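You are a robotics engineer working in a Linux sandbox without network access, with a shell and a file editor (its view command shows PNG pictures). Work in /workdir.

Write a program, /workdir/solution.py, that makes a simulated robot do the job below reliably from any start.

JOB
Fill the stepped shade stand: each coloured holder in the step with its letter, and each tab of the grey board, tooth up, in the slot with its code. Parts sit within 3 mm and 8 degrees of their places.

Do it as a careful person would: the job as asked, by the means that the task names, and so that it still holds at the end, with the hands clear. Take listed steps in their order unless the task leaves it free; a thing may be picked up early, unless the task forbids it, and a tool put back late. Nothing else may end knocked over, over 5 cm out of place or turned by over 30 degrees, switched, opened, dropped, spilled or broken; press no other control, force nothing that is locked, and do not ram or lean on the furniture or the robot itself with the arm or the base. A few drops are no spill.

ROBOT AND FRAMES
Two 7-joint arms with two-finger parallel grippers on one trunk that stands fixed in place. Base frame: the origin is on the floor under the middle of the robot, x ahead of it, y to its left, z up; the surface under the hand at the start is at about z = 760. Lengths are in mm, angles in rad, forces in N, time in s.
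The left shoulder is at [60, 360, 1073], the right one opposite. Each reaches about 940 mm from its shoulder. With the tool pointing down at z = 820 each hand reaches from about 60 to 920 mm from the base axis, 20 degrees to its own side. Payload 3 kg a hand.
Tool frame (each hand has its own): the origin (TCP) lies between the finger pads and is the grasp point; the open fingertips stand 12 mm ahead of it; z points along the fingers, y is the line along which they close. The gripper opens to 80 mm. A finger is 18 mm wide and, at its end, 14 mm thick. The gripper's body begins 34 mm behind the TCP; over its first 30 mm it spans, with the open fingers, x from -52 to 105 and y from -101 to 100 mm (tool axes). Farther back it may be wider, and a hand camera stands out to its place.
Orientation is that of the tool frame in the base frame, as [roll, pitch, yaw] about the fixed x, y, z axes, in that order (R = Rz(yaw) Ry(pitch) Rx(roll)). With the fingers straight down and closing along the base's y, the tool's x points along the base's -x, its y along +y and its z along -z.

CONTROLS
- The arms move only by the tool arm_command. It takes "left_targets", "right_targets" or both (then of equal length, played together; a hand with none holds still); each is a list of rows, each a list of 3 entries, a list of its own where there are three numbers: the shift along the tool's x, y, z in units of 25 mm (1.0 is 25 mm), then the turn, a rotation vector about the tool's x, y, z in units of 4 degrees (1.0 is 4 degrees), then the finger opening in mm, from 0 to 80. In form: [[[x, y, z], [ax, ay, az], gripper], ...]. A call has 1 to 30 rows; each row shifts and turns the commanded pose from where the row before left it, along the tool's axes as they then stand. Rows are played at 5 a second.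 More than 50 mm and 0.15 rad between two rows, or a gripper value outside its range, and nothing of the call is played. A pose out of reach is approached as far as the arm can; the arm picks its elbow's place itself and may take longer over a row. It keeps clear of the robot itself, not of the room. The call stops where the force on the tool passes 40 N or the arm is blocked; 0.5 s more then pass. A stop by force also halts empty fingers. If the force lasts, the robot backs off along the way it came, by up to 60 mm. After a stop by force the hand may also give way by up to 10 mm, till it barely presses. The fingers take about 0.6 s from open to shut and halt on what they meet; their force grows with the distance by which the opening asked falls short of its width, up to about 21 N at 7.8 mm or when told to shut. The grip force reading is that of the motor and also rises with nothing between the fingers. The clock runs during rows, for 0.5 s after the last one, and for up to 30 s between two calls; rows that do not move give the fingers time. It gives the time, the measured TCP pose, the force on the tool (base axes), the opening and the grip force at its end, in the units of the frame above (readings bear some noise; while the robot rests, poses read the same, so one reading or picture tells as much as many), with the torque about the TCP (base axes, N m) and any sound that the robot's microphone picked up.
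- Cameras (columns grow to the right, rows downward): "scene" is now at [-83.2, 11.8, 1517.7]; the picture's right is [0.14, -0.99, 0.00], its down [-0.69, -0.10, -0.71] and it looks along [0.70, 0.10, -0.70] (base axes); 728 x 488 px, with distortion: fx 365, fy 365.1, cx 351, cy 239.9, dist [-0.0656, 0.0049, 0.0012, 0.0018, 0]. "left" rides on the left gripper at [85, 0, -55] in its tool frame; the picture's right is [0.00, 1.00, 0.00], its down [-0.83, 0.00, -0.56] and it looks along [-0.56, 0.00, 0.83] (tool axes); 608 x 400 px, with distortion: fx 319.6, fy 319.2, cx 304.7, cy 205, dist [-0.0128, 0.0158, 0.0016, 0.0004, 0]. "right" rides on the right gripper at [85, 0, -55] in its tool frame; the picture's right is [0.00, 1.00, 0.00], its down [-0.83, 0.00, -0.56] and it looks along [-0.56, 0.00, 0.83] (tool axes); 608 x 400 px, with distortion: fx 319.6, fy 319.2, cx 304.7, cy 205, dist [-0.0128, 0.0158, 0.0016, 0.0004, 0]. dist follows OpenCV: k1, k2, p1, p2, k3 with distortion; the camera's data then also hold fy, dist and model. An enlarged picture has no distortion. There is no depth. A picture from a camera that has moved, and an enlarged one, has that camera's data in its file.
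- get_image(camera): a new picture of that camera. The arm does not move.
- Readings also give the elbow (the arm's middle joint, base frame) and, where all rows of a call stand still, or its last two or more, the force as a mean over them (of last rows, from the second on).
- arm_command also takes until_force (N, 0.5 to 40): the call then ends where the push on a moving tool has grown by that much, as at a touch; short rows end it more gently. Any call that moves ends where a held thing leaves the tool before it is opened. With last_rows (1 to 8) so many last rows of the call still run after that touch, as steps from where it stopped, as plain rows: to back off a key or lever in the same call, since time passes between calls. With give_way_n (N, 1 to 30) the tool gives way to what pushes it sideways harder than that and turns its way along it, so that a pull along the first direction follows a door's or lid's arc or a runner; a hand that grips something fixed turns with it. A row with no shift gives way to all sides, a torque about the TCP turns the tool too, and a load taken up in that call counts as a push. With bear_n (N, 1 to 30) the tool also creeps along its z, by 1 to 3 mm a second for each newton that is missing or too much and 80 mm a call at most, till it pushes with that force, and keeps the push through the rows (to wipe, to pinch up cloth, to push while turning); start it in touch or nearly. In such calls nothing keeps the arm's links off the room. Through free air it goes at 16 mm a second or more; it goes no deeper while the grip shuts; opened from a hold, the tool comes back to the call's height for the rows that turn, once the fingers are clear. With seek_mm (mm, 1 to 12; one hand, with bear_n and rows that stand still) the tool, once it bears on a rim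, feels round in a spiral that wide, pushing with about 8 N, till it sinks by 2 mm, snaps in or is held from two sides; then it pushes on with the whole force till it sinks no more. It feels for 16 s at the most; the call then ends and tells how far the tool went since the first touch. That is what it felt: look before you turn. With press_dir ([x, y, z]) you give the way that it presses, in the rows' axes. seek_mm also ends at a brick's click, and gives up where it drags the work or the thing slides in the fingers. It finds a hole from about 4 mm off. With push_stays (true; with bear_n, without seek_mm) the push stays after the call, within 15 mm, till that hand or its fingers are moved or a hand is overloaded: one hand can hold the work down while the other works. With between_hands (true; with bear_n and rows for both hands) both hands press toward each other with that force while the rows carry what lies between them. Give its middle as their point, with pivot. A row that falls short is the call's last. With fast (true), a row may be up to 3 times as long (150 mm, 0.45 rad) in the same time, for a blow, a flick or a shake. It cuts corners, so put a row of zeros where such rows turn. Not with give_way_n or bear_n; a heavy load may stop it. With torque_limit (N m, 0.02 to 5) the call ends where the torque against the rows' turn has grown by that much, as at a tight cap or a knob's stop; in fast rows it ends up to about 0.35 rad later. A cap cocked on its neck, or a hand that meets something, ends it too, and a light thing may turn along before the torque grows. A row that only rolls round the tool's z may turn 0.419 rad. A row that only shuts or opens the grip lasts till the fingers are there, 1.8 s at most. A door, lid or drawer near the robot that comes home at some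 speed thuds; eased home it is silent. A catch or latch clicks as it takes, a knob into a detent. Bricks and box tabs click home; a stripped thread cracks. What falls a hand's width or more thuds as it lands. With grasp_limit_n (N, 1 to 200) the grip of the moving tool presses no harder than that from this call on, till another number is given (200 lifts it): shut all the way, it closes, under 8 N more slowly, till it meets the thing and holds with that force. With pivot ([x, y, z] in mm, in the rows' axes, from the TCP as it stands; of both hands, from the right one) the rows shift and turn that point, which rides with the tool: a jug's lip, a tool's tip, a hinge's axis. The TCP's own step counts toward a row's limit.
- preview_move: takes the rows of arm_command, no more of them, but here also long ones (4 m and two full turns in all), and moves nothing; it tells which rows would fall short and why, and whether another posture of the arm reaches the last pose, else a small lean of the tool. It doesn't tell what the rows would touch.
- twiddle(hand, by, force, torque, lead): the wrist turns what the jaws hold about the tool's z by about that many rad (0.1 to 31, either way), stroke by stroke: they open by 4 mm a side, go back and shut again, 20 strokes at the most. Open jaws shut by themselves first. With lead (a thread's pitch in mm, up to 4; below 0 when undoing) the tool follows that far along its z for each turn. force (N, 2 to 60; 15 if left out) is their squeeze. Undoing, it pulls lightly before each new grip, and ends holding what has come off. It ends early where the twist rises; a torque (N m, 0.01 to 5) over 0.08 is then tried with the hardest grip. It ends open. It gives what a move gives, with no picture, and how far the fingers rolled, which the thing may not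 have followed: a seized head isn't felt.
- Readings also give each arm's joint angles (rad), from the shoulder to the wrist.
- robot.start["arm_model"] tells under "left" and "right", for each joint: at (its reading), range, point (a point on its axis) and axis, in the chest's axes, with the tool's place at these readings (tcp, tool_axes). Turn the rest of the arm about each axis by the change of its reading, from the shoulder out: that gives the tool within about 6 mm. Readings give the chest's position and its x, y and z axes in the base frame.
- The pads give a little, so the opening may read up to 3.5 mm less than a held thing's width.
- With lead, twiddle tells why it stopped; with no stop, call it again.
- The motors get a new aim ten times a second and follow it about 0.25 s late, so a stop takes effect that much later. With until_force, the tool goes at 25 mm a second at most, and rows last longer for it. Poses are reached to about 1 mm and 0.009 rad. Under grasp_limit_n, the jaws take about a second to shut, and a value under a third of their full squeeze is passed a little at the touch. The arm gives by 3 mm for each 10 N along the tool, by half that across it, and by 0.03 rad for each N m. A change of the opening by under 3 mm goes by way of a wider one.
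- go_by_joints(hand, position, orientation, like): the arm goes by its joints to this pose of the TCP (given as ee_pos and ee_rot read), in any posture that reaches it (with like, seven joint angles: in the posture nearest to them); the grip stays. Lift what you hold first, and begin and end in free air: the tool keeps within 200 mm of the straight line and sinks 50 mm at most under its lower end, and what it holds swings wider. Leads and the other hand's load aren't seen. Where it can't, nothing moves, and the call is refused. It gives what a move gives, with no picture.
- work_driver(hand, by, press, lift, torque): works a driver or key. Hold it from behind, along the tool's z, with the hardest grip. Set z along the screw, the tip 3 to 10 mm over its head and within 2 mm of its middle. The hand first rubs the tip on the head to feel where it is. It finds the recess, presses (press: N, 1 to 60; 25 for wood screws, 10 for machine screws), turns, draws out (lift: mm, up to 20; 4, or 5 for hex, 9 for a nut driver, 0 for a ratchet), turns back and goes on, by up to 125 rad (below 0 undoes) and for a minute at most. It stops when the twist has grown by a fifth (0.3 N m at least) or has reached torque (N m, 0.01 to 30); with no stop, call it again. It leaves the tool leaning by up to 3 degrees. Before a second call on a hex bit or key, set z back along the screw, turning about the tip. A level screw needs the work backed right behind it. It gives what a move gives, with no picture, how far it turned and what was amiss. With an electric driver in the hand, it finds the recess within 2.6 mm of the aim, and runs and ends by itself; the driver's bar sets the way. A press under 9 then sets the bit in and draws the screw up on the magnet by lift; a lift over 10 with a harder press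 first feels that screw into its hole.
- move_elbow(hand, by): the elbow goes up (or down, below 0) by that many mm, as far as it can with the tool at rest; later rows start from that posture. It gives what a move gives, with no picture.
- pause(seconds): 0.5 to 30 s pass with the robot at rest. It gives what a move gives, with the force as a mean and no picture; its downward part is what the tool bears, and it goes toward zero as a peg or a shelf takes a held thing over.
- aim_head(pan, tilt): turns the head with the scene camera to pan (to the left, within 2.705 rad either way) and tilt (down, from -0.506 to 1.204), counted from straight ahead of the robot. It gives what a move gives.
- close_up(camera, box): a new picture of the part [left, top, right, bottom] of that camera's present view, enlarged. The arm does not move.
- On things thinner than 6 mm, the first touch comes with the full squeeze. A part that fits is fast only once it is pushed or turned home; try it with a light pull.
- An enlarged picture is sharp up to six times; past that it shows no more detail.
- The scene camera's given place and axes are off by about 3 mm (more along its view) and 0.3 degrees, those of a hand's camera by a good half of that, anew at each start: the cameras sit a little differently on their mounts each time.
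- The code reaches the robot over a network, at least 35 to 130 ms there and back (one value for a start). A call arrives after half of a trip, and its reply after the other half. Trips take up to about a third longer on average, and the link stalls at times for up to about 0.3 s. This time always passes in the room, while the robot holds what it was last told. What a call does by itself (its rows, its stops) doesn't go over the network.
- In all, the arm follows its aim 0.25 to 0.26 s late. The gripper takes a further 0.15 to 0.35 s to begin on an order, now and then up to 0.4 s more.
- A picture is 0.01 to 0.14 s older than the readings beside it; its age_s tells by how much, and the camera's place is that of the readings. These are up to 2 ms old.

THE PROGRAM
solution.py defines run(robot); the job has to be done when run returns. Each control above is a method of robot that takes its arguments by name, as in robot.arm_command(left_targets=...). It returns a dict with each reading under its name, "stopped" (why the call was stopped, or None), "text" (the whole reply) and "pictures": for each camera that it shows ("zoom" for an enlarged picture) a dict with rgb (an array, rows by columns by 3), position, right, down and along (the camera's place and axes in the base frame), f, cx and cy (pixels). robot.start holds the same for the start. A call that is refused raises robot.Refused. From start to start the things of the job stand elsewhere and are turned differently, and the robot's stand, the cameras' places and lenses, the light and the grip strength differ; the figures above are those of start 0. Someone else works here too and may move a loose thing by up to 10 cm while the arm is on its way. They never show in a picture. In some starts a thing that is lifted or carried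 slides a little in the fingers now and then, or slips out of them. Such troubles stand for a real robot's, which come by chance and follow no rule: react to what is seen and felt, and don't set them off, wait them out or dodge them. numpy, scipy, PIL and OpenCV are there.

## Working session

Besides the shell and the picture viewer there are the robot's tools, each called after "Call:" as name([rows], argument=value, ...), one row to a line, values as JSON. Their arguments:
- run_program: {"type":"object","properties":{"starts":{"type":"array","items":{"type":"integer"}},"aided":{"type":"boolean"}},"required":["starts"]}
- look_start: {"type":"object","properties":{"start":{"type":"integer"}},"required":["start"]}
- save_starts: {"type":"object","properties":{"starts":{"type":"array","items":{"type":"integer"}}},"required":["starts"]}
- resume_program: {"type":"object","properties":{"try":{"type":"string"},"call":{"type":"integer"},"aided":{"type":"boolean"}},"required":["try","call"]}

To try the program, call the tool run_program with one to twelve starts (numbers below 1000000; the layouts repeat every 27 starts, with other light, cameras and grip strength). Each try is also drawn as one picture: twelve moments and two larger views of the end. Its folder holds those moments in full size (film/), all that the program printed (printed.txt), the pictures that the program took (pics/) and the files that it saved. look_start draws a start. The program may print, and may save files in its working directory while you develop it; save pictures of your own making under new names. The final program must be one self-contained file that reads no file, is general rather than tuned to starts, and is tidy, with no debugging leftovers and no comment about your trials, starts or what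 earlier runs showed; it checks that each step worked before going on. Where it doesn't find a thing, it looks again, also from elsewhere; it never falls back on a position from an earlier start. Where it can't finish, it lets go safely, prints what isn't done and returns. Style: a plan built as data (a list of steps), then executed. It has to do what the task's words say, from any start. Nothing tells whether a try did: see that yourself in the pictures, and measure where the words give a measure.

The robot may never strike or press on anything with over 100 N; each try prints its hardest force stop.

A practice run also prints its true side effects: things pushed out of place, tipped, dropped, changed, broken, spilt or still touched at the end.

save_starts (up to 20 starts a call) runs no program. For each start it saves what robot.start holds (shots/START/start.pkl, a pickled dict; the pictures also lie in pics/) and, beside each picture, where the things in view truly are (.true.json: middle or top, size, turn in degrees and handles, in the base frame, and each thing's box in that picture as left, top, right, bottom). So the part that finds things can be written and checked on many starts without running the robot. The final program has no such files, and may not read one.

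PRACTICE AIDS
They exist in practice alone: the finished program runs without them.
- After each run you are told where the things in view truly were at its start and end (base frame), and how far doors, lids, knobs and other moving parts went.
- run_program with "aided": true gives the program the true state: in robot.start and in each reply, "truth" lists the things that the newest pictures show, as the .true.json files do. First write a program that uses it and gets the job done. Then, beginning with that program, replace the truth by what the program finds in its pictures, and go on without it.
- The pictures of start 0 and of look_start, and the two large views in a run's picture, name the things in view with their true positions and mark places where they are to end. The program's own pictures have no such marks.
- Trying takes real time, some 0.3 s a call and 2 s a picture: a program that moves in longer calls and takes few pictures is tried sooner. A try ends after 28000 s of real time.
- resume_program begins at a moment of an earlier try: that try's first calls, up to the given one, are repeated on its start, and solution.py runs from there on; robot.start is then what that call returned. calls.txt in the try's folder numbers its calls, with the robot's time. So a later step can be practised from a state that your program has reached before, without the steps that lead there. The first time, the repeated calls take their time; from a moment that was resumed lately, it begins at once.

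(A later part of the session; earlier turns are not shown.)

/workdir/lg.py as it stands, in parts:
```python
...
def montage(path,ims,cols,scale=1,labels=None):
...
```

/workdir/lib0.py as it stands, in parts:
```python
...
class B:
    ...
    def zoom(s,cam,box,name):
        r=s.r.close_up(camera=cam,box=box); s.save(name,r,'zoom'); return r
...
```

Call:
run_program(starts=[1089,2000,3003,4008,5011,6013,7013,8015,9015,10016])

```text
start 1089: the program ran to its end; ended at 951 s after 431 calls; force stops 0; side effects: powder jar was pushed out of place; picture: runs/027_start1089/film.png
truly, at the start (base frame, mm): sample tab middle [648.0, 102.0, 794.0], turned -90.0 degrees; sample tab middle [700.0, 136.0, 794.0], turned -90.0 degrees; sample tab middle [648.0, -148.0, 794.0], turned -90.0 degrees; sample tab middle [700.0, -182.0, 794.0], turned -90.0 degrees; tab holder middle [603.0, -298.0, 772.0], turned 45.0 degrees; sample tab middle [648.0, -216.0, 794.0], turned -90.0 degrees; sample tab middle [700.0, 68.0, 794.0], turned -90.0 degrees; sample tab middle [700.0, -216.0, 794.0], turned -90.0 degrees; sample tab middle [648.0, 136.0, 794.0], turned -90.0 degrees; tab holder middle [594.0, 161.0, 778.0], turned -115.0 degrees; sample tab middle [700.0, -148.0, 794.0], turned -90.0 degrees; sample tab middle [648.0, -182.0, 794.0], turned -90.0 degrees; sample tab middle [648.0, 68.0, 794.0], turned -90.0 degrees; sample tab middle [700.0, 102.0, 794.0], turned -90.0 degrees; tab holder middle [756.0, -192.0, 773.0], turned -82.0 degrees; pink flask lid middle [688.0, -393.0, 975.0], turned -90.0 degrees
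truly, at the end (base frame, mm): sample tab middle [640.0, -2.0, 814.0], turned -90.0 degrees; sample tab middle [640.0, -27.0, 814.0], turned -90.0 degrees; sample tab middle [640.0, -53.0, 814.0], turned -90.0 degrees; sample tab middle [640.0, -77.0, 814.0], turned -90.0 degrees; tab holder middle [634.0, -40.0, 788.0], turned -90.0 degrees; sample tab middle [678.0, -3.0, 825.0], turned -90.0 degrees; sample tab middle [678.0, -28.0, 825.0], turned -91.0 degrees; sample tab middle [678.0, -52.0, 825.0], turned -90.0 degrees; sample tab middle [678.0, -78.0, 825.0], turned -90.0 degrees; tab holder middle [672.0, -40.0, 799.0], turned -90.0 degrees; sample tab middle [716.0, -3.0, 836.0], turned -90.0 degrees; sample tab middle [716.0, -28.0, 836.0], turned -90.0 degrees; sample tab middle [716.0, -53.0, 836.0], turned -90.0 degrees; sample tab middle [715.0, -78.0, 836.0], turned -90.0 degrees; tab holder middle [710.0, -40.0, 810.0], turned -90.0 degrees; pink flask lid middle [688.0, -393.0, 975.0], turned -90.0 degrees
truly, parts that move: lamp head turns from 0 (shut) to 35 (open) degrees: -0 at the start, -0 to -0 on the way, -0 at the end; powder jar lid turns from 0 (shut) to 170 (open) degrees: 128 at the start, 128 to 128.7 on the way, 128.7 at the end; locking tweezers leaf turns from 0 (shut) to 4 (open) degrees: 4.5 at the start, 4.5 to 4.5 on the way, 4.5 at the end; tweezers slide lock slides from 0 (shut) to 80 (open) mm: 0.2 at the start, 0.2 to 0.2 on the way, 0.2 at the end
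All holders and tabs are in their places.

start 2000: the program ran to its end; ended at 1429 s after 647 calls; force stops 0; side effects: none; picture: runs/027_start2000/film.png
truly, at the start (base frame, mm): sample tab middle [698.0, 152.0, 794.0], turned -90.0 degrees; sample tab middle [750.0, 186.0, 794.0], turned -90.0 degrees; sample tab middle [698.0, -98.0, 794.0], turned -90.0 degrees; sample tab middle [750.0, -132.0, 794.0], turned -90.0 degrees; tab holder middle [619.0, -159.0, 778.0], turned -105.0 degrees; sample tab middle [698.0, -166.0, 794.0], turned -90.0 degrees; sample tab middle [750.0, 118.0, 794.0], turned -90.0 degrees; sample tab middle [750.0, -166.0, 794.0], turned -90.0 degrees; sample tab middle [698.0, 186.0, 794.0], turned -90.0 degrees; tab holder middle [645.0, 235.0, 776.0], turned 74.0 degrees; sample tab middle [750.0, -98.0, 794.0], turned -90.0 degrees; sample tab middle [698.0, -132.0, 794.0], turned -90.0 degrees; sample tab middle [698.0, 118.0, 794.0], turned -90.0 degrees; sample tab middle [750.0, 152.0, 794.0], turned -90.0 degrees; tab holder middle [595.0, 44.0, 778.0], turned -94.0 degrees; pink flask lid middle [738.0, -343.0, 975.0], turned -90.0 degrees
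truly, at the end (base frame, mm): sample tab middle [692.0, 44.0, 814.0], turned -92.0 degrees; sample tab middle [691.0, 19.0, 814.0], turned -92.0 degrees; sample tab middle [691.0, -6.0, 814.0], turned -92.0 degrees; sample tab middle [690.0, -31.0, 814.0], turned -92.0 degrees; tab holder middle [685.0, 7.0, 788.0], turned -92.0 degrees; sample tab middle [730.0, 43.0, 825.0], turned -92.0 degrees; sample tab middle [729.0, 18.0, 825.0], turned -92.0 degrees; sample tab middle [729.0, -7.0, 825.0], turned -92.0 degrees; sample tab middle [728.0, -32.0, 825.0], turned -92.0 degrees; tab holder middle [723.0, 6.0, 799.0], turned -92.0 degrees; sample tab middle [768.0, 41.0, 836.0], turned -92.0 degrees; sample tab middle [767.0, 17.0, 836.0], turned -92.0 degrees; sample tab middle [766.0, -8.0, 836.0], turned -93.0 degrees; sample tab middle [766.0, -33.0, 836.0], turned -92.0 degrees; tab holder middle [761.0, 4.0, 810.0], turned -92.0 degrees; pink flask lid middle [738.0, -343.0, 975.0], turned -90.0 degrees
truly, parts that move: lamp head turns from 0 (shut) to 35 (open) degrees: -0 at the start, -0 to -0 on the way, -0 at the end; powder jar lid turns from 0 (shut) to 170 (open) degrees: 128 at the start, 128 to 128 on the way, 128 at the end; tweezers slide lock slides from 0 (shut) to 80 (open) mm: 0 at the start, 0 to 0 on the way, 0 at the end
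put a tab into holder C: tab C1 is nowhere to be seen
put a tab into holder C: tab C1 is nowhere to be seen
put a tab into holder C: tab C1 is nowhere to be seen
Not in place: tab C1

start 3003: the program ran to its end; ended at 886 s after 382 calls; force stops 0; side effects: none; picture: runs/027_start3003/film.png
truly, at the start (base frame, mm): sample tab middle [698.0, 152.0, 794.0], turned -90.0 degrees; sample tab middle [750.0, 186.0, 794.0], turned -90.0 degrees; sample tab middle [698.0, -98.0, 794.0], turned -90.0 degrees; sample tab middle [750.0, -132.0, 794.0], turned -90.0 degrees; tab holder middle [720.0, -238.0, 775.0], turned -113.0 degrees; sample tab middle [698.0, -166.0, 794.0], turned -90.0 degrees; sample tab middle [750.0, 118.0, 794.0], turned -90.0 degrees; sample tab middle [750.0, -166.0, 794.0], turned -90.0 degrees; sample tab middle [698.0, 186.0, 794.0], turned -90.0 degrees; tab holder middle [673.0, 295.0, 772.0], turned 23.0 degrees; sample tab middle [750.0, -98.0, 794.0], turned -90.0 degrees; sample tab middle [698.0, -132.0, 794.0], turned -90.0 degrees; sample tab middle [698.0, 118.0, 794.0], turned -90.0 degrees; sample tab middle [750.0, 152.0, 794.0], turned -90.0 degrees; tab holder middle [602.0, -19.0, 778.0], turned -179.0 degrees; pink flask lid middle [738.0, -343.0, 975.0], turned -90.0 degrees
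truly, at the end (base frame, mm): sample tab middle [690.0, 48.0, 814.0], turned -90.0 degrees; sample tab middle [690.0, 23.0, 814.0], turned -91.0 degrees; sample tab middle [690.0, -2.0, 814.0], turned -90.0 degrees; sample tab middle [690.0, -27.0, 814.0], turned -90.0 degrees; tab holder middle [684.0, 10.0, 788.0], turned -90.0 degrees; sample tab middle [728.0, 48.0, 825.0], turned -90.0 degrees; sample tab middle [728.0, 23.0, 825.0], turned -90.0 degrees; sample tab middle [728.0, -2.0, 825.0], turned -90.0 degrees; sample tab middle [728.0, -27.0, 825.0], turned -90.0 degrees; tab holder middle [722.0, 10.0, 799.0], turned -90.0 degrees; sample tab middle [766.0, 47.0, 836.0], turned -90.0 degrees; sample tab middle [766.0, 22.0, 836.0], turned -90.0 degrees; sample tab middle [766.0, -3.0, 836.0], turned -90.0 degrees; sample tab middle [766.0, -28.0, 836.0], turned -90.0 degrees; tab holder middle [760.0, 10.0, 810.0], turned -90.0 degrees; pink flask lid middle [738.0, -343.0, 975.0], turned -90.0 degrees
truly, parts that move: lamp head turns from 0 (shut) to 35 (open) degrees: -0 at the start, -0 to -0 on the way, -0 at the end; lamp button slides from 0 (shut) to 3 (open) mm: -0 at the start, -0 to -0 on the way, -0 at the end; powder jar lid turns from 0 (shut) to 170 (open) degrees: 128 at the start, 128 to 128 on the way, 128 at the end; tweezers slide lock slides from 0 (shut) to 80 (open) mm: 0 at the start, 0 to 0 on the way, 0 at the end
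holder B: holder B is not properly between the fingers
All holders and tabs are in their places.

start 4008: the program ran to its end; ended at 874 s after 399 calls; force stops 0; side effects: none; picture: runs/027_start4008/film.png
truly, at the start (base frame, mm): sample tab middle [698.0, 102.0, 794.0], turned -90.0 degrees; sample tab middle [750.0, 136.0, 794.0], turned -90.0 degrees; sample tab middle [698.0, -148.0, 794.0], turned -90.0 degrees; sample tab middle [750.0, -182.0, 794.0], turned -90.0 degrees; tab holder middle [637.0, -352.0, 772.0], turned -173.0 degrees; sample tab middle [698.0, -216.0, 794.0], turned -90.0 degrees; sample tab middle [750.0, 68.0, 794.0], turned -90.0 degrees; sample tab middle [750.0, -216.0, 794.0], turned -90.0 degrees; sample tab middle [698.0, 136.0, 794.0], turned -90.0 degrees; tab holder middle [716.0, 240.0, 772.0], turned -156.0 degrees; sample tab middle [750.0, -148.0, 794.0], turned -90.0 degrees; sample tab middle [698.0, -182.0, 794.0], turned -90.0 degrees; sample tab middle [698.0, 68.0, 794.0], turned -90.0 degrees; sample tab middle [750.0, 102.0, 794.0], turned -90.0 degrees; tab holder middle [615.0, -40.0, 778.0], turned -90.0 degrees; pink flask lid middle [738.0, -393.0, 975.0], turned -90.0 degrees
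truly, at the end (base frame, mm): sample tab middle [690.0, -3.0, 814.0], turned -90.0 degrees; sample tab middle [690.0, -28.0, 814.0], turned -91.0 degrees; sample tab middle [690.0, -53.0, 814.0], turned -90.0 degrees; sample tab middle [690.0, -78.0, 814.0], turned -89.0 degrees; tab holder middle [684.0, -41.0, 788.0], turned -90.0 degrees; sample tab middle [728.0, -2.0, 825.0], turned -90.0 degrees; sample tab middle [728.0, -27.0, 825.0], turned -90.0 degrees; sample tab middle [728.0, -53.0, 825.0], turned -90.0 degrees; sample tab middle [728.0, -78.0, 825.0], turned -90.0 degrees; tab holder middle [722.0, -40.0, 799.0], turned -90.0 degrees; sample tab middle [845.0, -39.0, 763.0], turned 18.0 degrees; sample tab middle [766.0, -28.0, 836.0], turned -90.0 degrees; sample tab middle [766.0, -53.0, 836.0], turned -90.0 degrees; sample tab middle [766.0, -78.0, 836.0], turned -90.0 degrees; tab holder middle [760.0, -41.0, 810.0], turned -90.0 degrees; pink flask lid middle [738.0, -393.0, 975.0], turned -90.0 degrees
truly, parts that move: lamp head turns from 0 (shut) to 35 (open) degrees: -0 at the start, -0 to -0 on the way, -0 at the end; lamp button slides from 0 (shut) to 3 (open) mm: -0 at the start, -0 to -0 on the way, -0 at the end; powder jar lid turns from 0 (shut) to 170 (open) degrees: 128 at the start, 128 to 128 on the way, 128 at the end; tweezers slide lock slides from 0 (shut) to 80 (open) mm: 0 at the start, 0 to 0 on the way, 0 at the end
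put a tab into holder C: no hand has room to take tab C1 to its place
put a tab into holder C: no hand has room to take tab C1 to its place
put a tab into holder C: no hand has room to take tab C1 to its place
put a tab into holder C: no hand has room to take tab C1 to its place
put a tab into holder C: no hand has room to take tab C1 to its place
put a tab into holder C: no hand has room to take tab C1 to its place
put a tab into holder C: no hand has room to take tab C1 to its place
put a tab into holder C: no hand has room to take tab C1 to its place
put a tab into holder C: no hand has room to take tab C1 to its place
put a tab into holder C: no hand has room to take tab C1 to its place
put a tab into holder C: no hand has room to take tab C1 to its place
put a tab into holder C: no hand has room to take tab C1 to its place
Not in place: tab C1

start 5011: the program ran to its end; ended at 661 s after 364 calls; force stops 0; side effects: none; picture: runs/027_start5011/film.png
truly, at the start (base frame, mm): sample tab middle [748.0, 252.0, 794.0], turned -90.0 degrees; sample tab middle [800.0, 286.0, 794.0], turned -90.0 degrees; sample tab middle [748.0, 2.0, 794.0], turned -90.0 degrees; sample tab middle [800.0, -32.0, 794.0], turned -90.0 degrees; tab holder middle [673.0, -68.0, 778.0], turned 159.0 degrees; sample tab middle [748.0, -66.0, 794.0], turned -90.0 degrees; sample tab middle [800.0, 218.0, 794.0], turned -90.0 degrees; sample tab middle [800.0, -66.0, 794.0], turned -90.0 degrees; sample tab middle [748.0, 286.0, 794.0], turned -90.0 degrees; tab holder middle [641.0, 279.0, 778.0], turned 79.0 degrees; sample tab middle [800.0, 2.0, 794.0], turned -90.0 degrees; sample tab middle [748.0, -32.0, 794.0], turned -90.0 degrees; sample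 tab middle [748.0, 218.0, 794.0], turned -90.0 degrees; sample tab middle [800.0, 252.0, 794.0], turned -90.0 degrees; tab holder middle [737.0, -157.0, 772.0], turned -8.0 degrees; pink flask lid middle [788.0, -243.0, 975.0], turned -90.0 degrees
truly, at the end (base frame, mm): sample tab middle [740.0, 147.0, 814.0], turned -90.0 degrees; sample tab middle [740.0, 122.0, 814.0], turned -90.0 degrees; sample tab middle [740.0, 97.0, 814.0], turned -91.0 degrees; sample tab middle [740.0, 72.0, 814.0], turned -90.0 degrees; tab holder middle [734.0, 110.0, 788.0], turned -90.0 degrees; sample tab middle [777.0, 148.0, 825.0], turned -90.0 degrees; sample tab middle [778.0, 123.0, 825.0], turned -90.0 degrees; sample tab middle [778.0, 98.0, 825.0], turned -90.0 degrees; sample tab middle [778.0, 73.0, 825.0], turned -90.0 degrees; tab holder middle [772.0, 110.0, 799.0], turned -90.0 degrees; sample tab middle [816.0, 148.0, 836.0], turned -90.0 degrees; sample tab middle [816.0, 123.0, 836.0], turned -90.0 degrees; sample tab middle [816.0, 98.0, 836.0], turned -90.0 degrees; sample tab middle [816.0, 73.0, 836.0], turned -90.0 degrees; tab holder middle [810.0, 110.0, 810.0], turned -90.0 degrees
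truly, parts that move: lamp head turns from 0 (shut) to 35 (open) degrees: -0 at the start, -0 to -0 on the way, -0 at the end; powder jar lid turns from 0 (shut) to 170 (open) degrees: 128 at the start, 128 to 128 on the way, 128 at the end; tweezers slide lock slides from 0 (shut) to 80 (open) mm: 0 at the start, 0 to 0 on the way, 0 at the end
All holders and tabs are in their places.

start 6013: the program ran to its end; ended at 676 s after 356 calls; force stops 0; side effects: none; picture: runs/027_start6013/film.png
truly, at the start (base frame, mm): sample tab middle [648.0, 102.0, 794.0], turned -90.0 degrees; sample tab middle [700.0, 136.0, 794.0], turned -90.0 degrees; sample tab middle [648.0, -148.0, 794.0], turned -90.0 degrees; sample tab middle [700.0, -182.0, 794.0], turned -90.0 degrees; tab holder middle [507.0, -221.0, 772.0], turned 99.0 degrees; sample tab middle [648.0, -216.0, 794.0], turned -90.0 degrees; sample tab middle [700.0, 68.0, 794.0], turned -90.0 degrees; sample tab middle [700.0, -216.0, 794.0], turned -90.0 degrees; sample tab middle [648.0, 136.0, 794.0], turned -90.0 degrees; tab holder middle [564.0, 130.0, 778.0], turned 165.0 degrees; sample tab middle [700.0, -148.0, 794.0], turned -90.0 degrees; sample tab middle [648.0, -182.0, 794.0], turned -90.0 degrees; sample tab middle [648.0, 68.0, 794.0], turned -90.0 degrees; sample tab middle [700.0, 102.0, 794.0], turned -90.0 degrees; tab holder middle [553.0, -65.0, 778.0], turned -153.0 degrees; pink flask lid middle [688.0, -393.0, 975.0], turned -90.0 degrees
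truly, at the end (base frame, mm): sample tab middle [639.0, -4.0, 814.0], turned -89.0 degrees; sample tab middle [639.0, -29.0, 814.0], turned -89.0 degrees; sample tab middle [639.0, -54.0, 814.0], turned -89.0 degrees; sample tab middle [640.0, -79.0, 814.0], turned -89.0 degrees; tab holder middle [633.0, -42.0, 788.0], turned -89.0 degrees; sample tab middle [677.0, -3.0, 825.0], turned -89.0 degrees; sample tab middle [677.0, -28.0, 825.0], turned -89.0 degrees; sample tab middle [677.0, -53.0, 825.0], turned -89.0 degrees; sample tab middle [678.0, -78.0, 825.0], turned -89.0 degrees; tab holder middle [671.0, -41.0, 799.0], turned -89.0 degrees; sample tab middle [715.0, -3.0, 836.0], turned -89.0 degrees; sample tab middle [715.0, -28.0, 836.0], turned -89.0 degrees; sample tab middle [715.0, -53.0, 836.0], turned -89.0 degrees; sample tab middle [716.0, -78.0, 836.0], turned -89.0 degrees; tab holder middle [709.0, -41.0, 810.0], turned -89.0 degrees; pink flask lid middle [688.0, -393.0, 975.0], turned -90.0 degrees
truly, parts that move: lamp head turns from 0 (shut) to 35 (open) degrees: -0 at the start, -0 to -0 on the way, -0 at the end; lamp button slides from 0 (shut) to 3 (open) mm: -0 at the start, -0 to -0 on the way, -0 at the end; powder jar lid turns from 0 (shut) to 170 (open) degrees: 128 at the start, 128 to 128 on the way, 128 at the end; tweezers slide lock slides from 0 (shut) to 80 (open) mm: 0 at the start, 0 to 0 on the way, 0 at the end
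All holders and tabs are in their places.

start 7013: the program ran to its end; ended at 861 s after 416 calls; force stops 0; side effects: none; picture: runs/027_start7013/film.png
truly, at the start (base frame, mm): sample tab middle [748.0, 52.0, 794.0], turned -90.0 degrees; sample tab middle [800.0, 86.0, 794.0], turned -90.0 degrees; sample tab middle [748.0, -198.0, 794.0], turned -90.0 degrees; sample tab middle [800.0, -232.0, 794.0], turned -90.0 degrees; tab holder middle [699.0, -243.0, 778.0], turned -98.0 degrees; sample tab middle [748.0, -266.0, 794.0], turned -90.0 degrees; sample tab middle [800.0, 18.0, 794.0], turned -90.0 degrees; sample tab middle [800.0, -266.0, 794.0], turned -90.0 degrees; sample tab middle [748.0, 86.0, 794.0], turned -90.0 degrees; tab holder middle [793.0, 181.0, 772.0], turned 133.0 degrees; sample tab middle [800.0, -198.0, 794.0], turned -90.0 degrees; sample tab middle [748.0, -232.0, 794.0], turned -90.0 degrees; sample tab middle [748.0, 18.0, 794.0], turned -90.0 degrees; sample tab middle [800.0, 52.0, 794.0], turned -90.0 degrees; tab holder middle [671.0, -71.0, 778.0], turned 103.0 degrees; lamp head middle [823.0, 340.0, 1257.0], turned to -0.0 degrees (shut 0.0, open 35.0)
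truly, at the end (base frame, mm): sample tab middle [740.0, -52.0, 814.0], turned -90.0 degrees; sample tab middle [740.0, -77.0, 814.0], turned -90.0 degrees; sample tab middle [740.0, -103.0, 814.0], turned -90.0 degrees; sample tab middle [740.0, -127.0, 814.0], turned -90.0 degrees; tab holder middle [734.0, -90.0, 788.0], turned -90.0 degrees; sample tab middle [778.0, -52.0, 825.0], turned -90.0 degrees; sample tab middle [778.0, -77.0, 825.0], turned -90.0 degrees; sample tab middle [778.0, -102.0, 825.0], turned -90.0 degrees; sample tab middle [778.0, -127.0, 825.0], turned -90.0 degrees; tab holder middle [772.0, -90.0, 799.0], turned -90.0 degrees; sample tab middle [816.0, -52.0, 836.0], turned -90.0 degrees; sample tab middle [816.0, -77.0, 836.0], turned -90.0 degrees; sample tab middle [816.0, -102.0, 836.0], turned -90.0 degrees; sample tab middle [816.0, -127.0, 836.0], turned -90.0 degrees; tab holder middle [810.0, -90.0, 810.0], turned -90.0 degrees; pink flask lid middle [788.0, -443.0, 975.0], turned -90.0 degrees
truly, parts that move: lamp head turns from 0 (shut) to 35 (open) degrees: -0 at the start, -0 to -0 on the way, -0 at the end; tweezers slide lock slides from 0 (shut) to 80 (open) mm: 0 at the start, 0 to 0 on the way, 0 at the end; powder jar lid turns from 0 (shut) to 170 (open) degrees: 128 at the start, 128 to 128 on the way, 128 at the end
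All holders and tabs are in their places.

start 8015: the program ran to its end; ended at 697 s after 351 calls; force stops 0; side effects: none; picture: runs/027_start8015/film.png
truly, at the start (base frame, mm): sample tab middle [748.0, 202.0, 794.0], turned -90.0 degrees; sample tab middle [800.0, 236.0, 794.0], turned -90.0 degrees; sample tab middle [748.0, -48.0, 794.0], turned -90.0 degrees; sample tab middle [800.0, -82.0, 794.0], turned -90.0 degrees; tab holder middle [666.0, 219.0, 778.0], turned 132.0 degrees; sample tab middle [748.0, -116.0, 794.0], turned -90.0 degrees; sample tab middle [800.0, 168.0, 794.0], turned -90.0 degrees; sample tab middle [800.0, -116.0, 794.0], turned -90.0 degrees; sample tab middle [748.0, 236.0, 794.0], turned -90.0 degrees; tab holder middle [733.0, 323.0, 772.0], turned -2.0 degrees; sample tab middle [800.0, -48.0, 794.0], turned -90.0 degrees; sample tab middle [748.0, -82.0, 794.0], turned -90.0 degrees; sample tab middle [748.0, 168.0, 794.0], turned -90.0 degrees; sample tab middle [800.0, 202.0, 794.0], turned -90.0 degrees; tab holder middle [705.0, -194.0, 772.0], turned -154.0 degrees; pink flask lid middle [788.0, -293.0, 975.0], turned -90.0 degrees
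truly, at the end (base frame, mm): sample tab middle [741.0, 97.0, 814.0], turned -90.0 degrees; sample tab middle [740.0, 72.0, 814.0], turned -90.0 degrees; sample tab middle [740.0, 47.0, 814.0], turned -90.0 degrees; sample tab middle [740.0, 22.0, 814.0], turned -90.0 degrees; tab holder middle [734.0, 60.0, 788.0], turned -90.0 degrees; sample tab middle [778.0, 98.0, 825.0], turned -90.0 degrees; sample tab middle [778.0, 73.0, 825.0], turned -90.0 degrees; sample tab middle [778.0, 48.0, 825.0], turned -90.0 degrees; sample tab middle [778.0, 23.0, 825.0], turned -90.0 degrees; tab holder middle [772.0, 60.0, 799.0], turned -90.0 degrees; sample tab middle [816.0, 97.0, 836.0], turned -90.0 degrees; sample tab middle [816.0, 72.0, 836.0], turned -90.0 degrees; sample tab middle [816.0, 47.0, 836.0], turned -91.0 degrees; sample tab middle [816.0, 22.0, 836.0], turned -90.0 degrees; tab holder middle [810.0, 60.0, 810.0], turned -90.0 degrees; pink flask lid middle [788.0, -293.0, 975.0], turned -90.0 degrees
truly, parts that move: lamp head turns from 0 (shut) to 35 (open) degrees: -0 at the start, -0 to -0 on the way, -0 at the end; powder jar lid turns from 0 (shut) to 170 (open) degrees: 128 at the start, 128 to 128 on the way, 128 at the end; tweezers slide lock slides from 0 (shut) to 80 (open) mm: 0 at the start, 0 to 0 on the way, 0 at the end
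All holders and tabs are in their places.

start 9015: the program ran to its end; ended at 778 s after 410 calls; force stops 0; side effects: none; picture: runs/027_start9015/film.png
truly, at the start (base frame, mm): sample tab middle [748.0, 252.0, 794.0], turned -90.0 degrees; sample tab middle [800.0, 286.0, 794.0], turned -90.0 degrees; sample tab middle [748.0, 2.0, 794.0], turned -90.0 degrees; sample tab middle [800.0, -32.0, 794.0], turned -90.0 degrees; tab holder middle [673.0, -120.0, 776.0], turned 120.0 degrees; sample tab middle [748.0, -66.0, 794.0], turned -90.0 degrees; sample tab middle [800.0, 218.0, 794.0], turned -90.0 degrees; sample tab middle [800.0, -66.0, 794.0], turned -90.0 degrees; sample tab middle [748.0, 286.0, 794.0], turned -90.0 degrees; tab holder middle [645.0, 291.0, 778.0], turned -121.0 degrees; sample tab middle [800.0, 2.0, 794.0], turned -90.0 degrees; sample tab middle [748.0, -32.0, 794.0], turned -90.0 degrees; sample tab middle [748.0, 218.0, 794.0], turned -90.0 degrees; sample tab middle [800.0, 252.0, 794.0], turned -90.0 degrees; tab holder middle [641.0, 116.0, 778.0], turned -56.0 degrees; pink flask lid middle [788.0, -243.0, 975.0], turned -90.0 degrees
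truly, at the end (base frame, mm): sample tab middle [735.0, 142.0, 814.0], turned -87.0 degrees; sample tab middle [736.0, 118.0, 814.0], turned 93.0 degrees; sample tab middle [737.0, 92.0, 814.0], turned -87.0 degrees; sample tab middle [738.0, 68.0, 814.0], turned -87.0 degrees; tab holder middle [731.0, 105.0, 788.0], turned -87.0 degrees; sample tab middle [773.0, 144.0, 825.0], turned -87.0 degrees; sample tab middle [774.0, 119.0, 825.0], turned -87.0 degrees; sample tab middle [775.0, 94.0, 825.0], turned -87.0 degrees; sample tab middle [777.0, 69.0, 825.0], turned -87.0 degrees; tab holder middle [769.0, 106.0, 799.0], turned -87.0 degrees; sample tab middle [811.0, 145.0, 836.0], turned -87.0 degrees; sample tab middle [812.0, 120.0, 836.0], turned -87.0 degrees; sample tab middle [813.0, 96.0, 836.0], turned -88.0 degrees; sample tab middle [814.0, 70.0, 836.0], turned -87.0 degrees; tab holder middle [807.0, 108.0, 810.0], turned -87.0 degrees
truly, parts that move: lamp head turns from 0 (shut) to 35 (open) degrees: -0 at the start, -0 to -0 on the way, -0 at the end; lamp button slides from 0 (shut) to 3 (open) mm: -0 at the start, -0 to -0 on the way, -0 at the end; powder jar lid turns from 0 (shut) to 170 (open) degrees: 128 at the start, 128 to 128 on the way, 128 at the end; tweezers slide lock slides from 0 (shut) to 80 (open) mm: 0 at the start, 0 to 0 on the way, 0 at the end
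All holders and tabs are in their places.

start 10016: the program ran to its end; ended at 791 s after 397 calls; force stops 0; side effects: none; picture: runs/027_start10016/film.png
truly, at the start (base frame, mm): sample tab middle [698.0, 152.0, 794.0], turned -90.0 degrees; sample tab middle [750.0, 186.0, 794.0], turned -90.0 degrees; sample tab middle [698.0, -98.0, 794.0], turned -90.0 degrees; sample tab middle [750.0, -132.0, 794.0], turned -90.0 degrees; tab holder middle [722.0, -253.0, 772.0], turned 163.0 degrees; sample tab middle [698.0, -166.0, 794.0], turned -90.0 degrees; sample tab middle [750.0, 118.0, 794.0], turned -90.0 degrees; sample tab middle [750.0, -166.0, 794.0], turned -90.0 degrees; sample tab middle [698.0, 186.0, 794.0], turned -90.0 degrees; tab holder middle [769.0, 308.0, 772.0], turned 94.0 degrees; sample tab middle [750.0, -98.0, 794.0], turned -90.0 degrees; sample tab middle [698.0, -132.0, 794.0], turned -90.0 degrees; sample tab middle [698.0, 118.0, 794.0], turned -90.0 degrees; sample tab middle [750.0, 152.0, 794.0], turned -90.0 degrees; tab holder middle [615.0, 10.0, 778.0], turned -90.0 degrees; pink flask lid middle [738.0, -343.0, 975.0], turned -90.0 degrees
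truly, at the end (base frame, mm): sample tab middle [690.0, 47.0, 814.0], turned -90.0 degrees; sample tab middle [690.0, 23.0, 814.0], turned -90.0 degrees; sample tab middle [690.0, -2.0, 814.0], turned -90.0 degrees; sample tab middle [690.0, -28.0, 814.0], turned -90.0 degrees; tab holder middle [684.0, 10.0, 788.0], turned -90.0 degrees; sample tab middle [728.0, 48.0, 825.0], turned -90.0 degrees; sample tab middle [728.0, 23.0, 825.0], turned -90.0 degrees; sample tab middle [728.0, -2.0, 825.0], turned -90.0 degrees; sample tab middle [728.0, -27.0, 825.0], turned -91.0 degrees; tab holder middle [722.0, 10.0, 799.0], turned -90.0 degrees; sample tab middle [766.0, 47.0, 836.0], turned -90.0 degrees; sample tab middle [766.0, 22.0, 836.0], turned -90.0 degrees; sample tab middle [766.0, -3.0, 836.0], turned -90.0 degrees; sample tab middle [766.0, -28.0, 836.0], turned -90.0 degrees; tab holder middle [760.0, 10.0, 810.0], turned -90.0 degrees; pink flask lid middle [738.0, -343.0, 975.0], turned -90.0 degrees
truly, parts that move: lamp head turns from 0 (shut) to 35 (open) degrees: -0 at the start, -0 to -0 on the way, -0 at the end; lamp button slides from 0 (shut) to 3 (open) mm: -0 at the start, -0 to -0 on the way, -0 at the end; powder jar lid turns from 0 (shut) to 170 (open) degrees: 128 at the start, 128 to 128 on the way, 128 at the end; tweezers slide lock slides from 0 (shut) to 80 (open) mm: 0 at the start, 0 to 0 on the way, 0 at the end
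tab B2: something is in the way of the fingers
All holders and tabs are in their places.
```

```bash
cd /workdir; ls runs/027_start4008 runs/027_start4008/pics | head -30; for s in 2000 4008 9015 6013; do echo == $s; awk '{d=$2-t; t=$2; if(prev=="arm_command" && pp=="arm_command" && $4=="arm_command" && d>3.3) printf "%s(%.1f) ", $1, d; pp=prev; prev=$4} END{print ""}' runs/027_start$s/calls.txt; done
```

```text
runs/027_start4008:
calls.txt
film
film.png
pics
printed.txt
solution.py

runs/027_start4008/pics:
000_left.json
000_left.png
000_right.json
000_right.png
000_scene.json
000_scene.png
004_zoom.json
004_zoom.png
005_zoom.json
005_zoom.png
008_zoom.json
008_zoom.png
010_zoom.json
010_zoom.png
012_zoom.json
012_zoom.png
015_zoom.json
015_zoom.png
017_zoom.json
017_zoom.png
019_zoom.json
== 2000
115(4.5) 131(4.7) 145(5.4) 201(4.5) 218(4.3) 249(4.2) 266(4.2) 279(4.2) 308(19.0) 311(4.6) 425(4.6) 439(4.9) 455(4.4) 
== 4008
108(5.6) 114(3.4) 124(3.3) 136(5.1) 146(5.1) 163(5.6) 193(4.4) 210(4.3) 228(4.2) 279(4.3) 294(4.5) 324(4.5) 361(4.5) 378(4.7) 392(6.4) 395(5.6) 
== 9015
105(5.6) 142(5.5) 172(4.2) 183(18.4) 186(5.0) 237(6.8) 260(4.3) 275(4.3) 321(4.1) 334(4.6) 349(4.3) 364(4.5) 377(4.7) 391(4.3) 406(4.6) 
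== 6013
107(4.8) 125(4.1) 141(4.0) 147(3.3) 162(4.5) 207(4.6) 225(4.3) 254(6.4) 257(4.4) 271(4.3) 288(4.4) 322(4.3) 338(4.3) 352(4.2) 
```

```bash
cd /workdir; cat > pv.py <<'E'
# pv.py rundir cols scale a:b  -> montage of the run's own pictures
import sys,glob,cv2,lg,os
sel=[]
for a in sys.argv[4:]: sel+=list(range(*map(int,a.split(':')))) if ':' in a else [int(a)]
P=[(int(os.path.basename(p)[:3]),p) for p in sorted(glob.glob(sys.argv[1]+'/pics/*zoom.png'))]
P=[x for x in P if x[0] in sel]
lg.montage('v/a.png',[cv2.imread(p)[:,:,::-1] for _,p in P],int(sys.argv[2]),float(sys.argv[3]),[i for i,_ in P])
E
sed -n 300,318p runs/027_start2000/calls.txt | tr '\n' ';'; echo; sed -n 176,192p runs/027_start9015/calls.txt | tr '\n' ';'; echo;  sed -n 384,399p runs/027_start4008/calls.txt | tr '\n' ';'; ls runs/027_start2000/pics | sed -n '150,200p' | grep png | tr '\n' ' '; cat runs/027_start2000/pics/004_zoom.json | head -c 600
```

```text
300 553.1 s arm_command;301 554.2 s arm_command;302 555.8 s arm_command;303 556.9 s move_elbow;304 559.6 s arm_command;305 559.6 s close_up;306 561.0 s arm_command;307 562.7 s arm_command;308 581.7 s arm_command;309 583.7 s arm_command;310 585.0 s arm_command;311 589.6 s arm_command;312 589.6 s close_up;313 592.1 s arm_command;314 592.2 s close_up;315 595.0 s arm_command;316 595.1 s close_up;317 604.0 s arm_command;318 604.8 s arm_command;
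176 333.0 s arm_command;177 334.2 s arm_command;178 335.8 s arm_command;179 338.5 s arm_command;180 338.5 s close_up;181 340.0 s arm_command;182 341.4 s arm_command;183 359.8 s arm_command;184 361.8 s arm_command;185 363.1 s arm_command;186 368.1 s arm_command;187 368.2 s close_up;188 370.9 s arm_command;189 370.9 s close_up;190 374.8 s arm_command;191 374.8 s close_up;192 379.5 s arm_command;
384 782.7 s arm_command;385 783.9 s arm_command;386 785.6 s arm_command;387 788.3 s arm_command;388 788.5 s close_up;389 789.7 s arm_command;390 790.7 s arm_command;391 792.6 s arm_command;392 799.0 s arm_command;393 800.2 s arm_command;394 801.8 s arm_command;395 807.4 s arm_command;396 807.5 s close_up;397 839.1 s arm_command;398 839.3 s close_up;399 874.1 s arm_command;286_zoom.png 291_zoom.png 297_zoom.png 304_zoom.png 306_zoom.png 312_zoom.png 318_zoom.png 323_zoom.png 328_zoom.png 336_zoom.png 338_zoom.png 345_zoom.png 353_zoom.png 355_zoom.png 357_zoom.png 360_zoom.png 362_zoom.png 364_zoom.png 366_zoom.png 369_zoom.png 371_zoom.png 374_zoom.png 377_zoom.png 382_zoom.png 384_zoom.png 386_zoom.png {"position": [-82.0, -1.2, 1517.6], "right": [-0.0147, -0.9999, 0.0], "down": [-0.7027, 0.0103, -0.7114], "along": [0.7113, -0.0105, -0.7028], "f": 310.1, "cx": 352.2, "cy": 239.7, "age_s": 0.016}
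```

```bash
cd /workdir; python3 - <<'E'
import cv2,lg
S=[('2000',(306,313,315)),('9015',(181,188,190)),('4008',(389,397,399))]
ims=[];lab=[]
import glob,os
for s,ns in S:
    have=sorted(int(os.path.basename(p)[:3]) for p in glob.glob(f'runs/027_start{s}/pics/*zoom.png'))
    k=min(range(len(have)),key=lambda i:abs(have[i]-ns[0]))
    for n in have[k:k+3]: ims.append(cv2.imread(f'runs/027_start{s}/pics/{n:03d}_zoom.png')[:,:,::-1]);lab.append(f'{s}:{n}')
    print(s,len(have),have[-5:])
lg.montage('v/a.png',ims,3,.8,lab)
E
```

```text
2000 204 [692, 695, 698, 701, 703]
9015 121 [436, 438, 444, 452, 454]
4008 107 [424, 427, 433, 442, 444]
```

View /workdir/v/a.png

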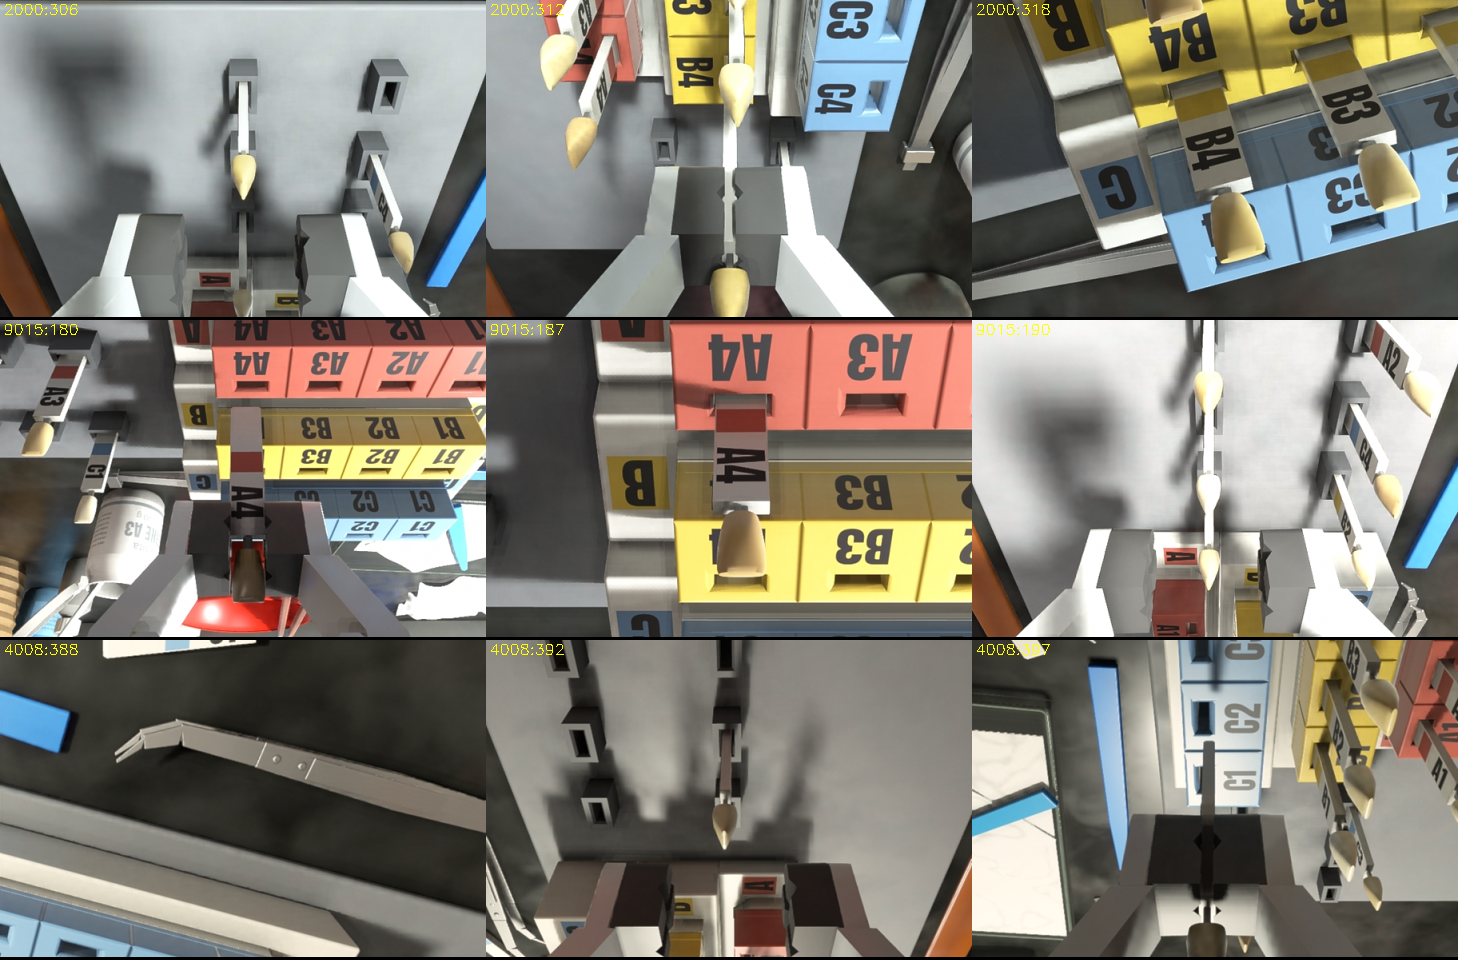

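```bash
cd /workdir; cat > pv.py <<'E'
# pv.py cols scale rundir:a:b ...  -> montage of the run's own pictures, by call number
import sys,glob,cv2,lg,os
def pics(d):
    calls=[int(l.split()[0]) for l in open(d+'/calls.txt') if 'close_up' in l]
    files=sorted(glob.glob(d+'/pics/*zoom.png'))
    assert len(calls)==len(files),(len(calls),len(files))
    return dict(zip(calls,files))
if __name__=='__main__':
    ims=[];lab=[]
    for a in sys.argv[3:]:
        d,lo,hi=a.split(':')
        for c,p in pics(d).items():
            if int(lo)<=c<int(hi): ims.append(cv2.imread(p)[:,:,::-1]);lab.append(f'{d[14:]}:{c}')
    lg.montage('v/a.png',ims,int(sys.argv[1]),float(sys.argv[2]),lab)
E
python3 pv.py 4 .62 runs/027_start2000:298:317 runs/027_start9015:175:200; awk '$1>=325 && $1<=360 {printf "%s:%.1f%s ", $1, $2-t, ($4=="close_up"?"P":"")} {t=$2}' runs/027_start4008/calls.txt
```

```text
325:0.2P 326:2.3 327:0.1P 328:2.7 329:0.2P 330:8.3 331:0.1P 332:5.7 333:0.2P 334:3.0 335:0.2P 336:2.0 337:0.2P 338:7.6 339:0.1P 340:8.6 341:0.1P 342:3.9 343:0.2P 344:1.2 345:0.2P 346:31.2 347:4.2 348:0.1P 349:2.7 350:1.3 351:1.8 352:2.3 353:0.1P 354:1.5 355:1.0 356:1.0 357:1.1 358:2.0 359:1.6 360:1.5 
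```

View /workdir/v/a.png

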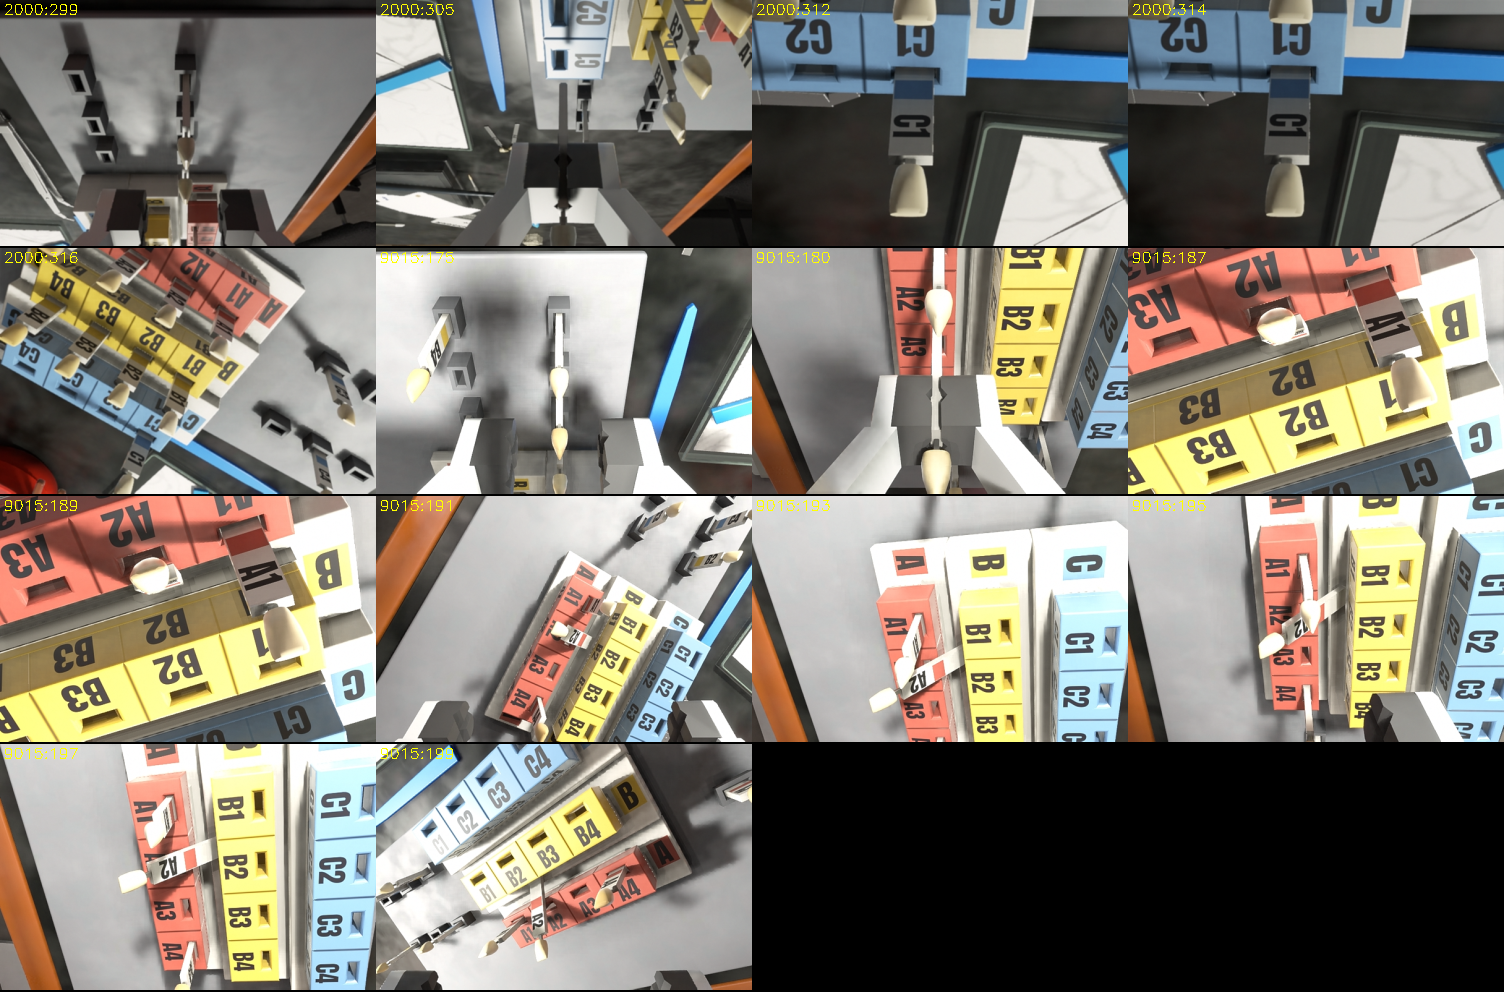

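```bash
cd /workdir; awk '$1>=310 && $1<=326 {printf "%s:%.1f%s ", $1, $2-t, ($4=="close_up"?"P":"")} {t=$2}' runs/027_start4008/calls.txt; echo; awk '$1>=135 && $1<=215 {printf "%s:%.1f%s ", $1, $2-t, ($4=="close_up"?"P":"")} {t=$2}' runs/027_start1089/calls.txt; python3 pv.py 4 .62 runs/027_start4008:310:332 runs/027_start4008:344:346
```

```text
310:4.0 311:0.1P 312:2.9 313:1.1 314:1.6 315:1.3 316:2.8 317:0.1P 318:1.3 319:1.0 320:1.1 321:2.2 322:1.2 323:1.6 324:4.5 325:0.2P 326:2.3 
135:1.3 136:1.7 137:2.9 138:0.1P 139:2.2 140:1.1 141:1.2 142:1.3 143:1.5 144:3.8 145:0.2P 146:6.0 147:0.1P 148:3.3 149:1.3 150:1.7 151:2.5 152:0.1P 153:2.0 154:1.1 155:1.0 156:1.1 157:1.2 158:1.3 159:1.6 160:4.8 161:0.2P 162:35.8 163:1.1 164:5.0 165:3.0 166:4.6 167:1.1 168:4.9 169:0.2P 170:2.2 171:1.7 172:0.2P 173:31.2 174:2.6 175:0.2P 176:3.2 177:1.2 178:2.0 179:3.2 180:0.1P 181:1.3 182:2.0 183:1.3 184:1.4 185:3.3 186:0.1P 187:22.4 188:0.1P 189:3.0 190:1.3 191:1.7 192:6.9 193:1.5 194:0.1P 195:1.4 196:2.1 197:1.2 198:1.5 199:2.1 200:6.5 201:0.1P 202:6.5 203:0.1P 204:2.9 205:1.0 206:1.3 207:1.7 208:4.5 209:0.1P 210:1.9 211:1.8 212:0.9 213:1.5 214:0.1P 215:1.8 
```

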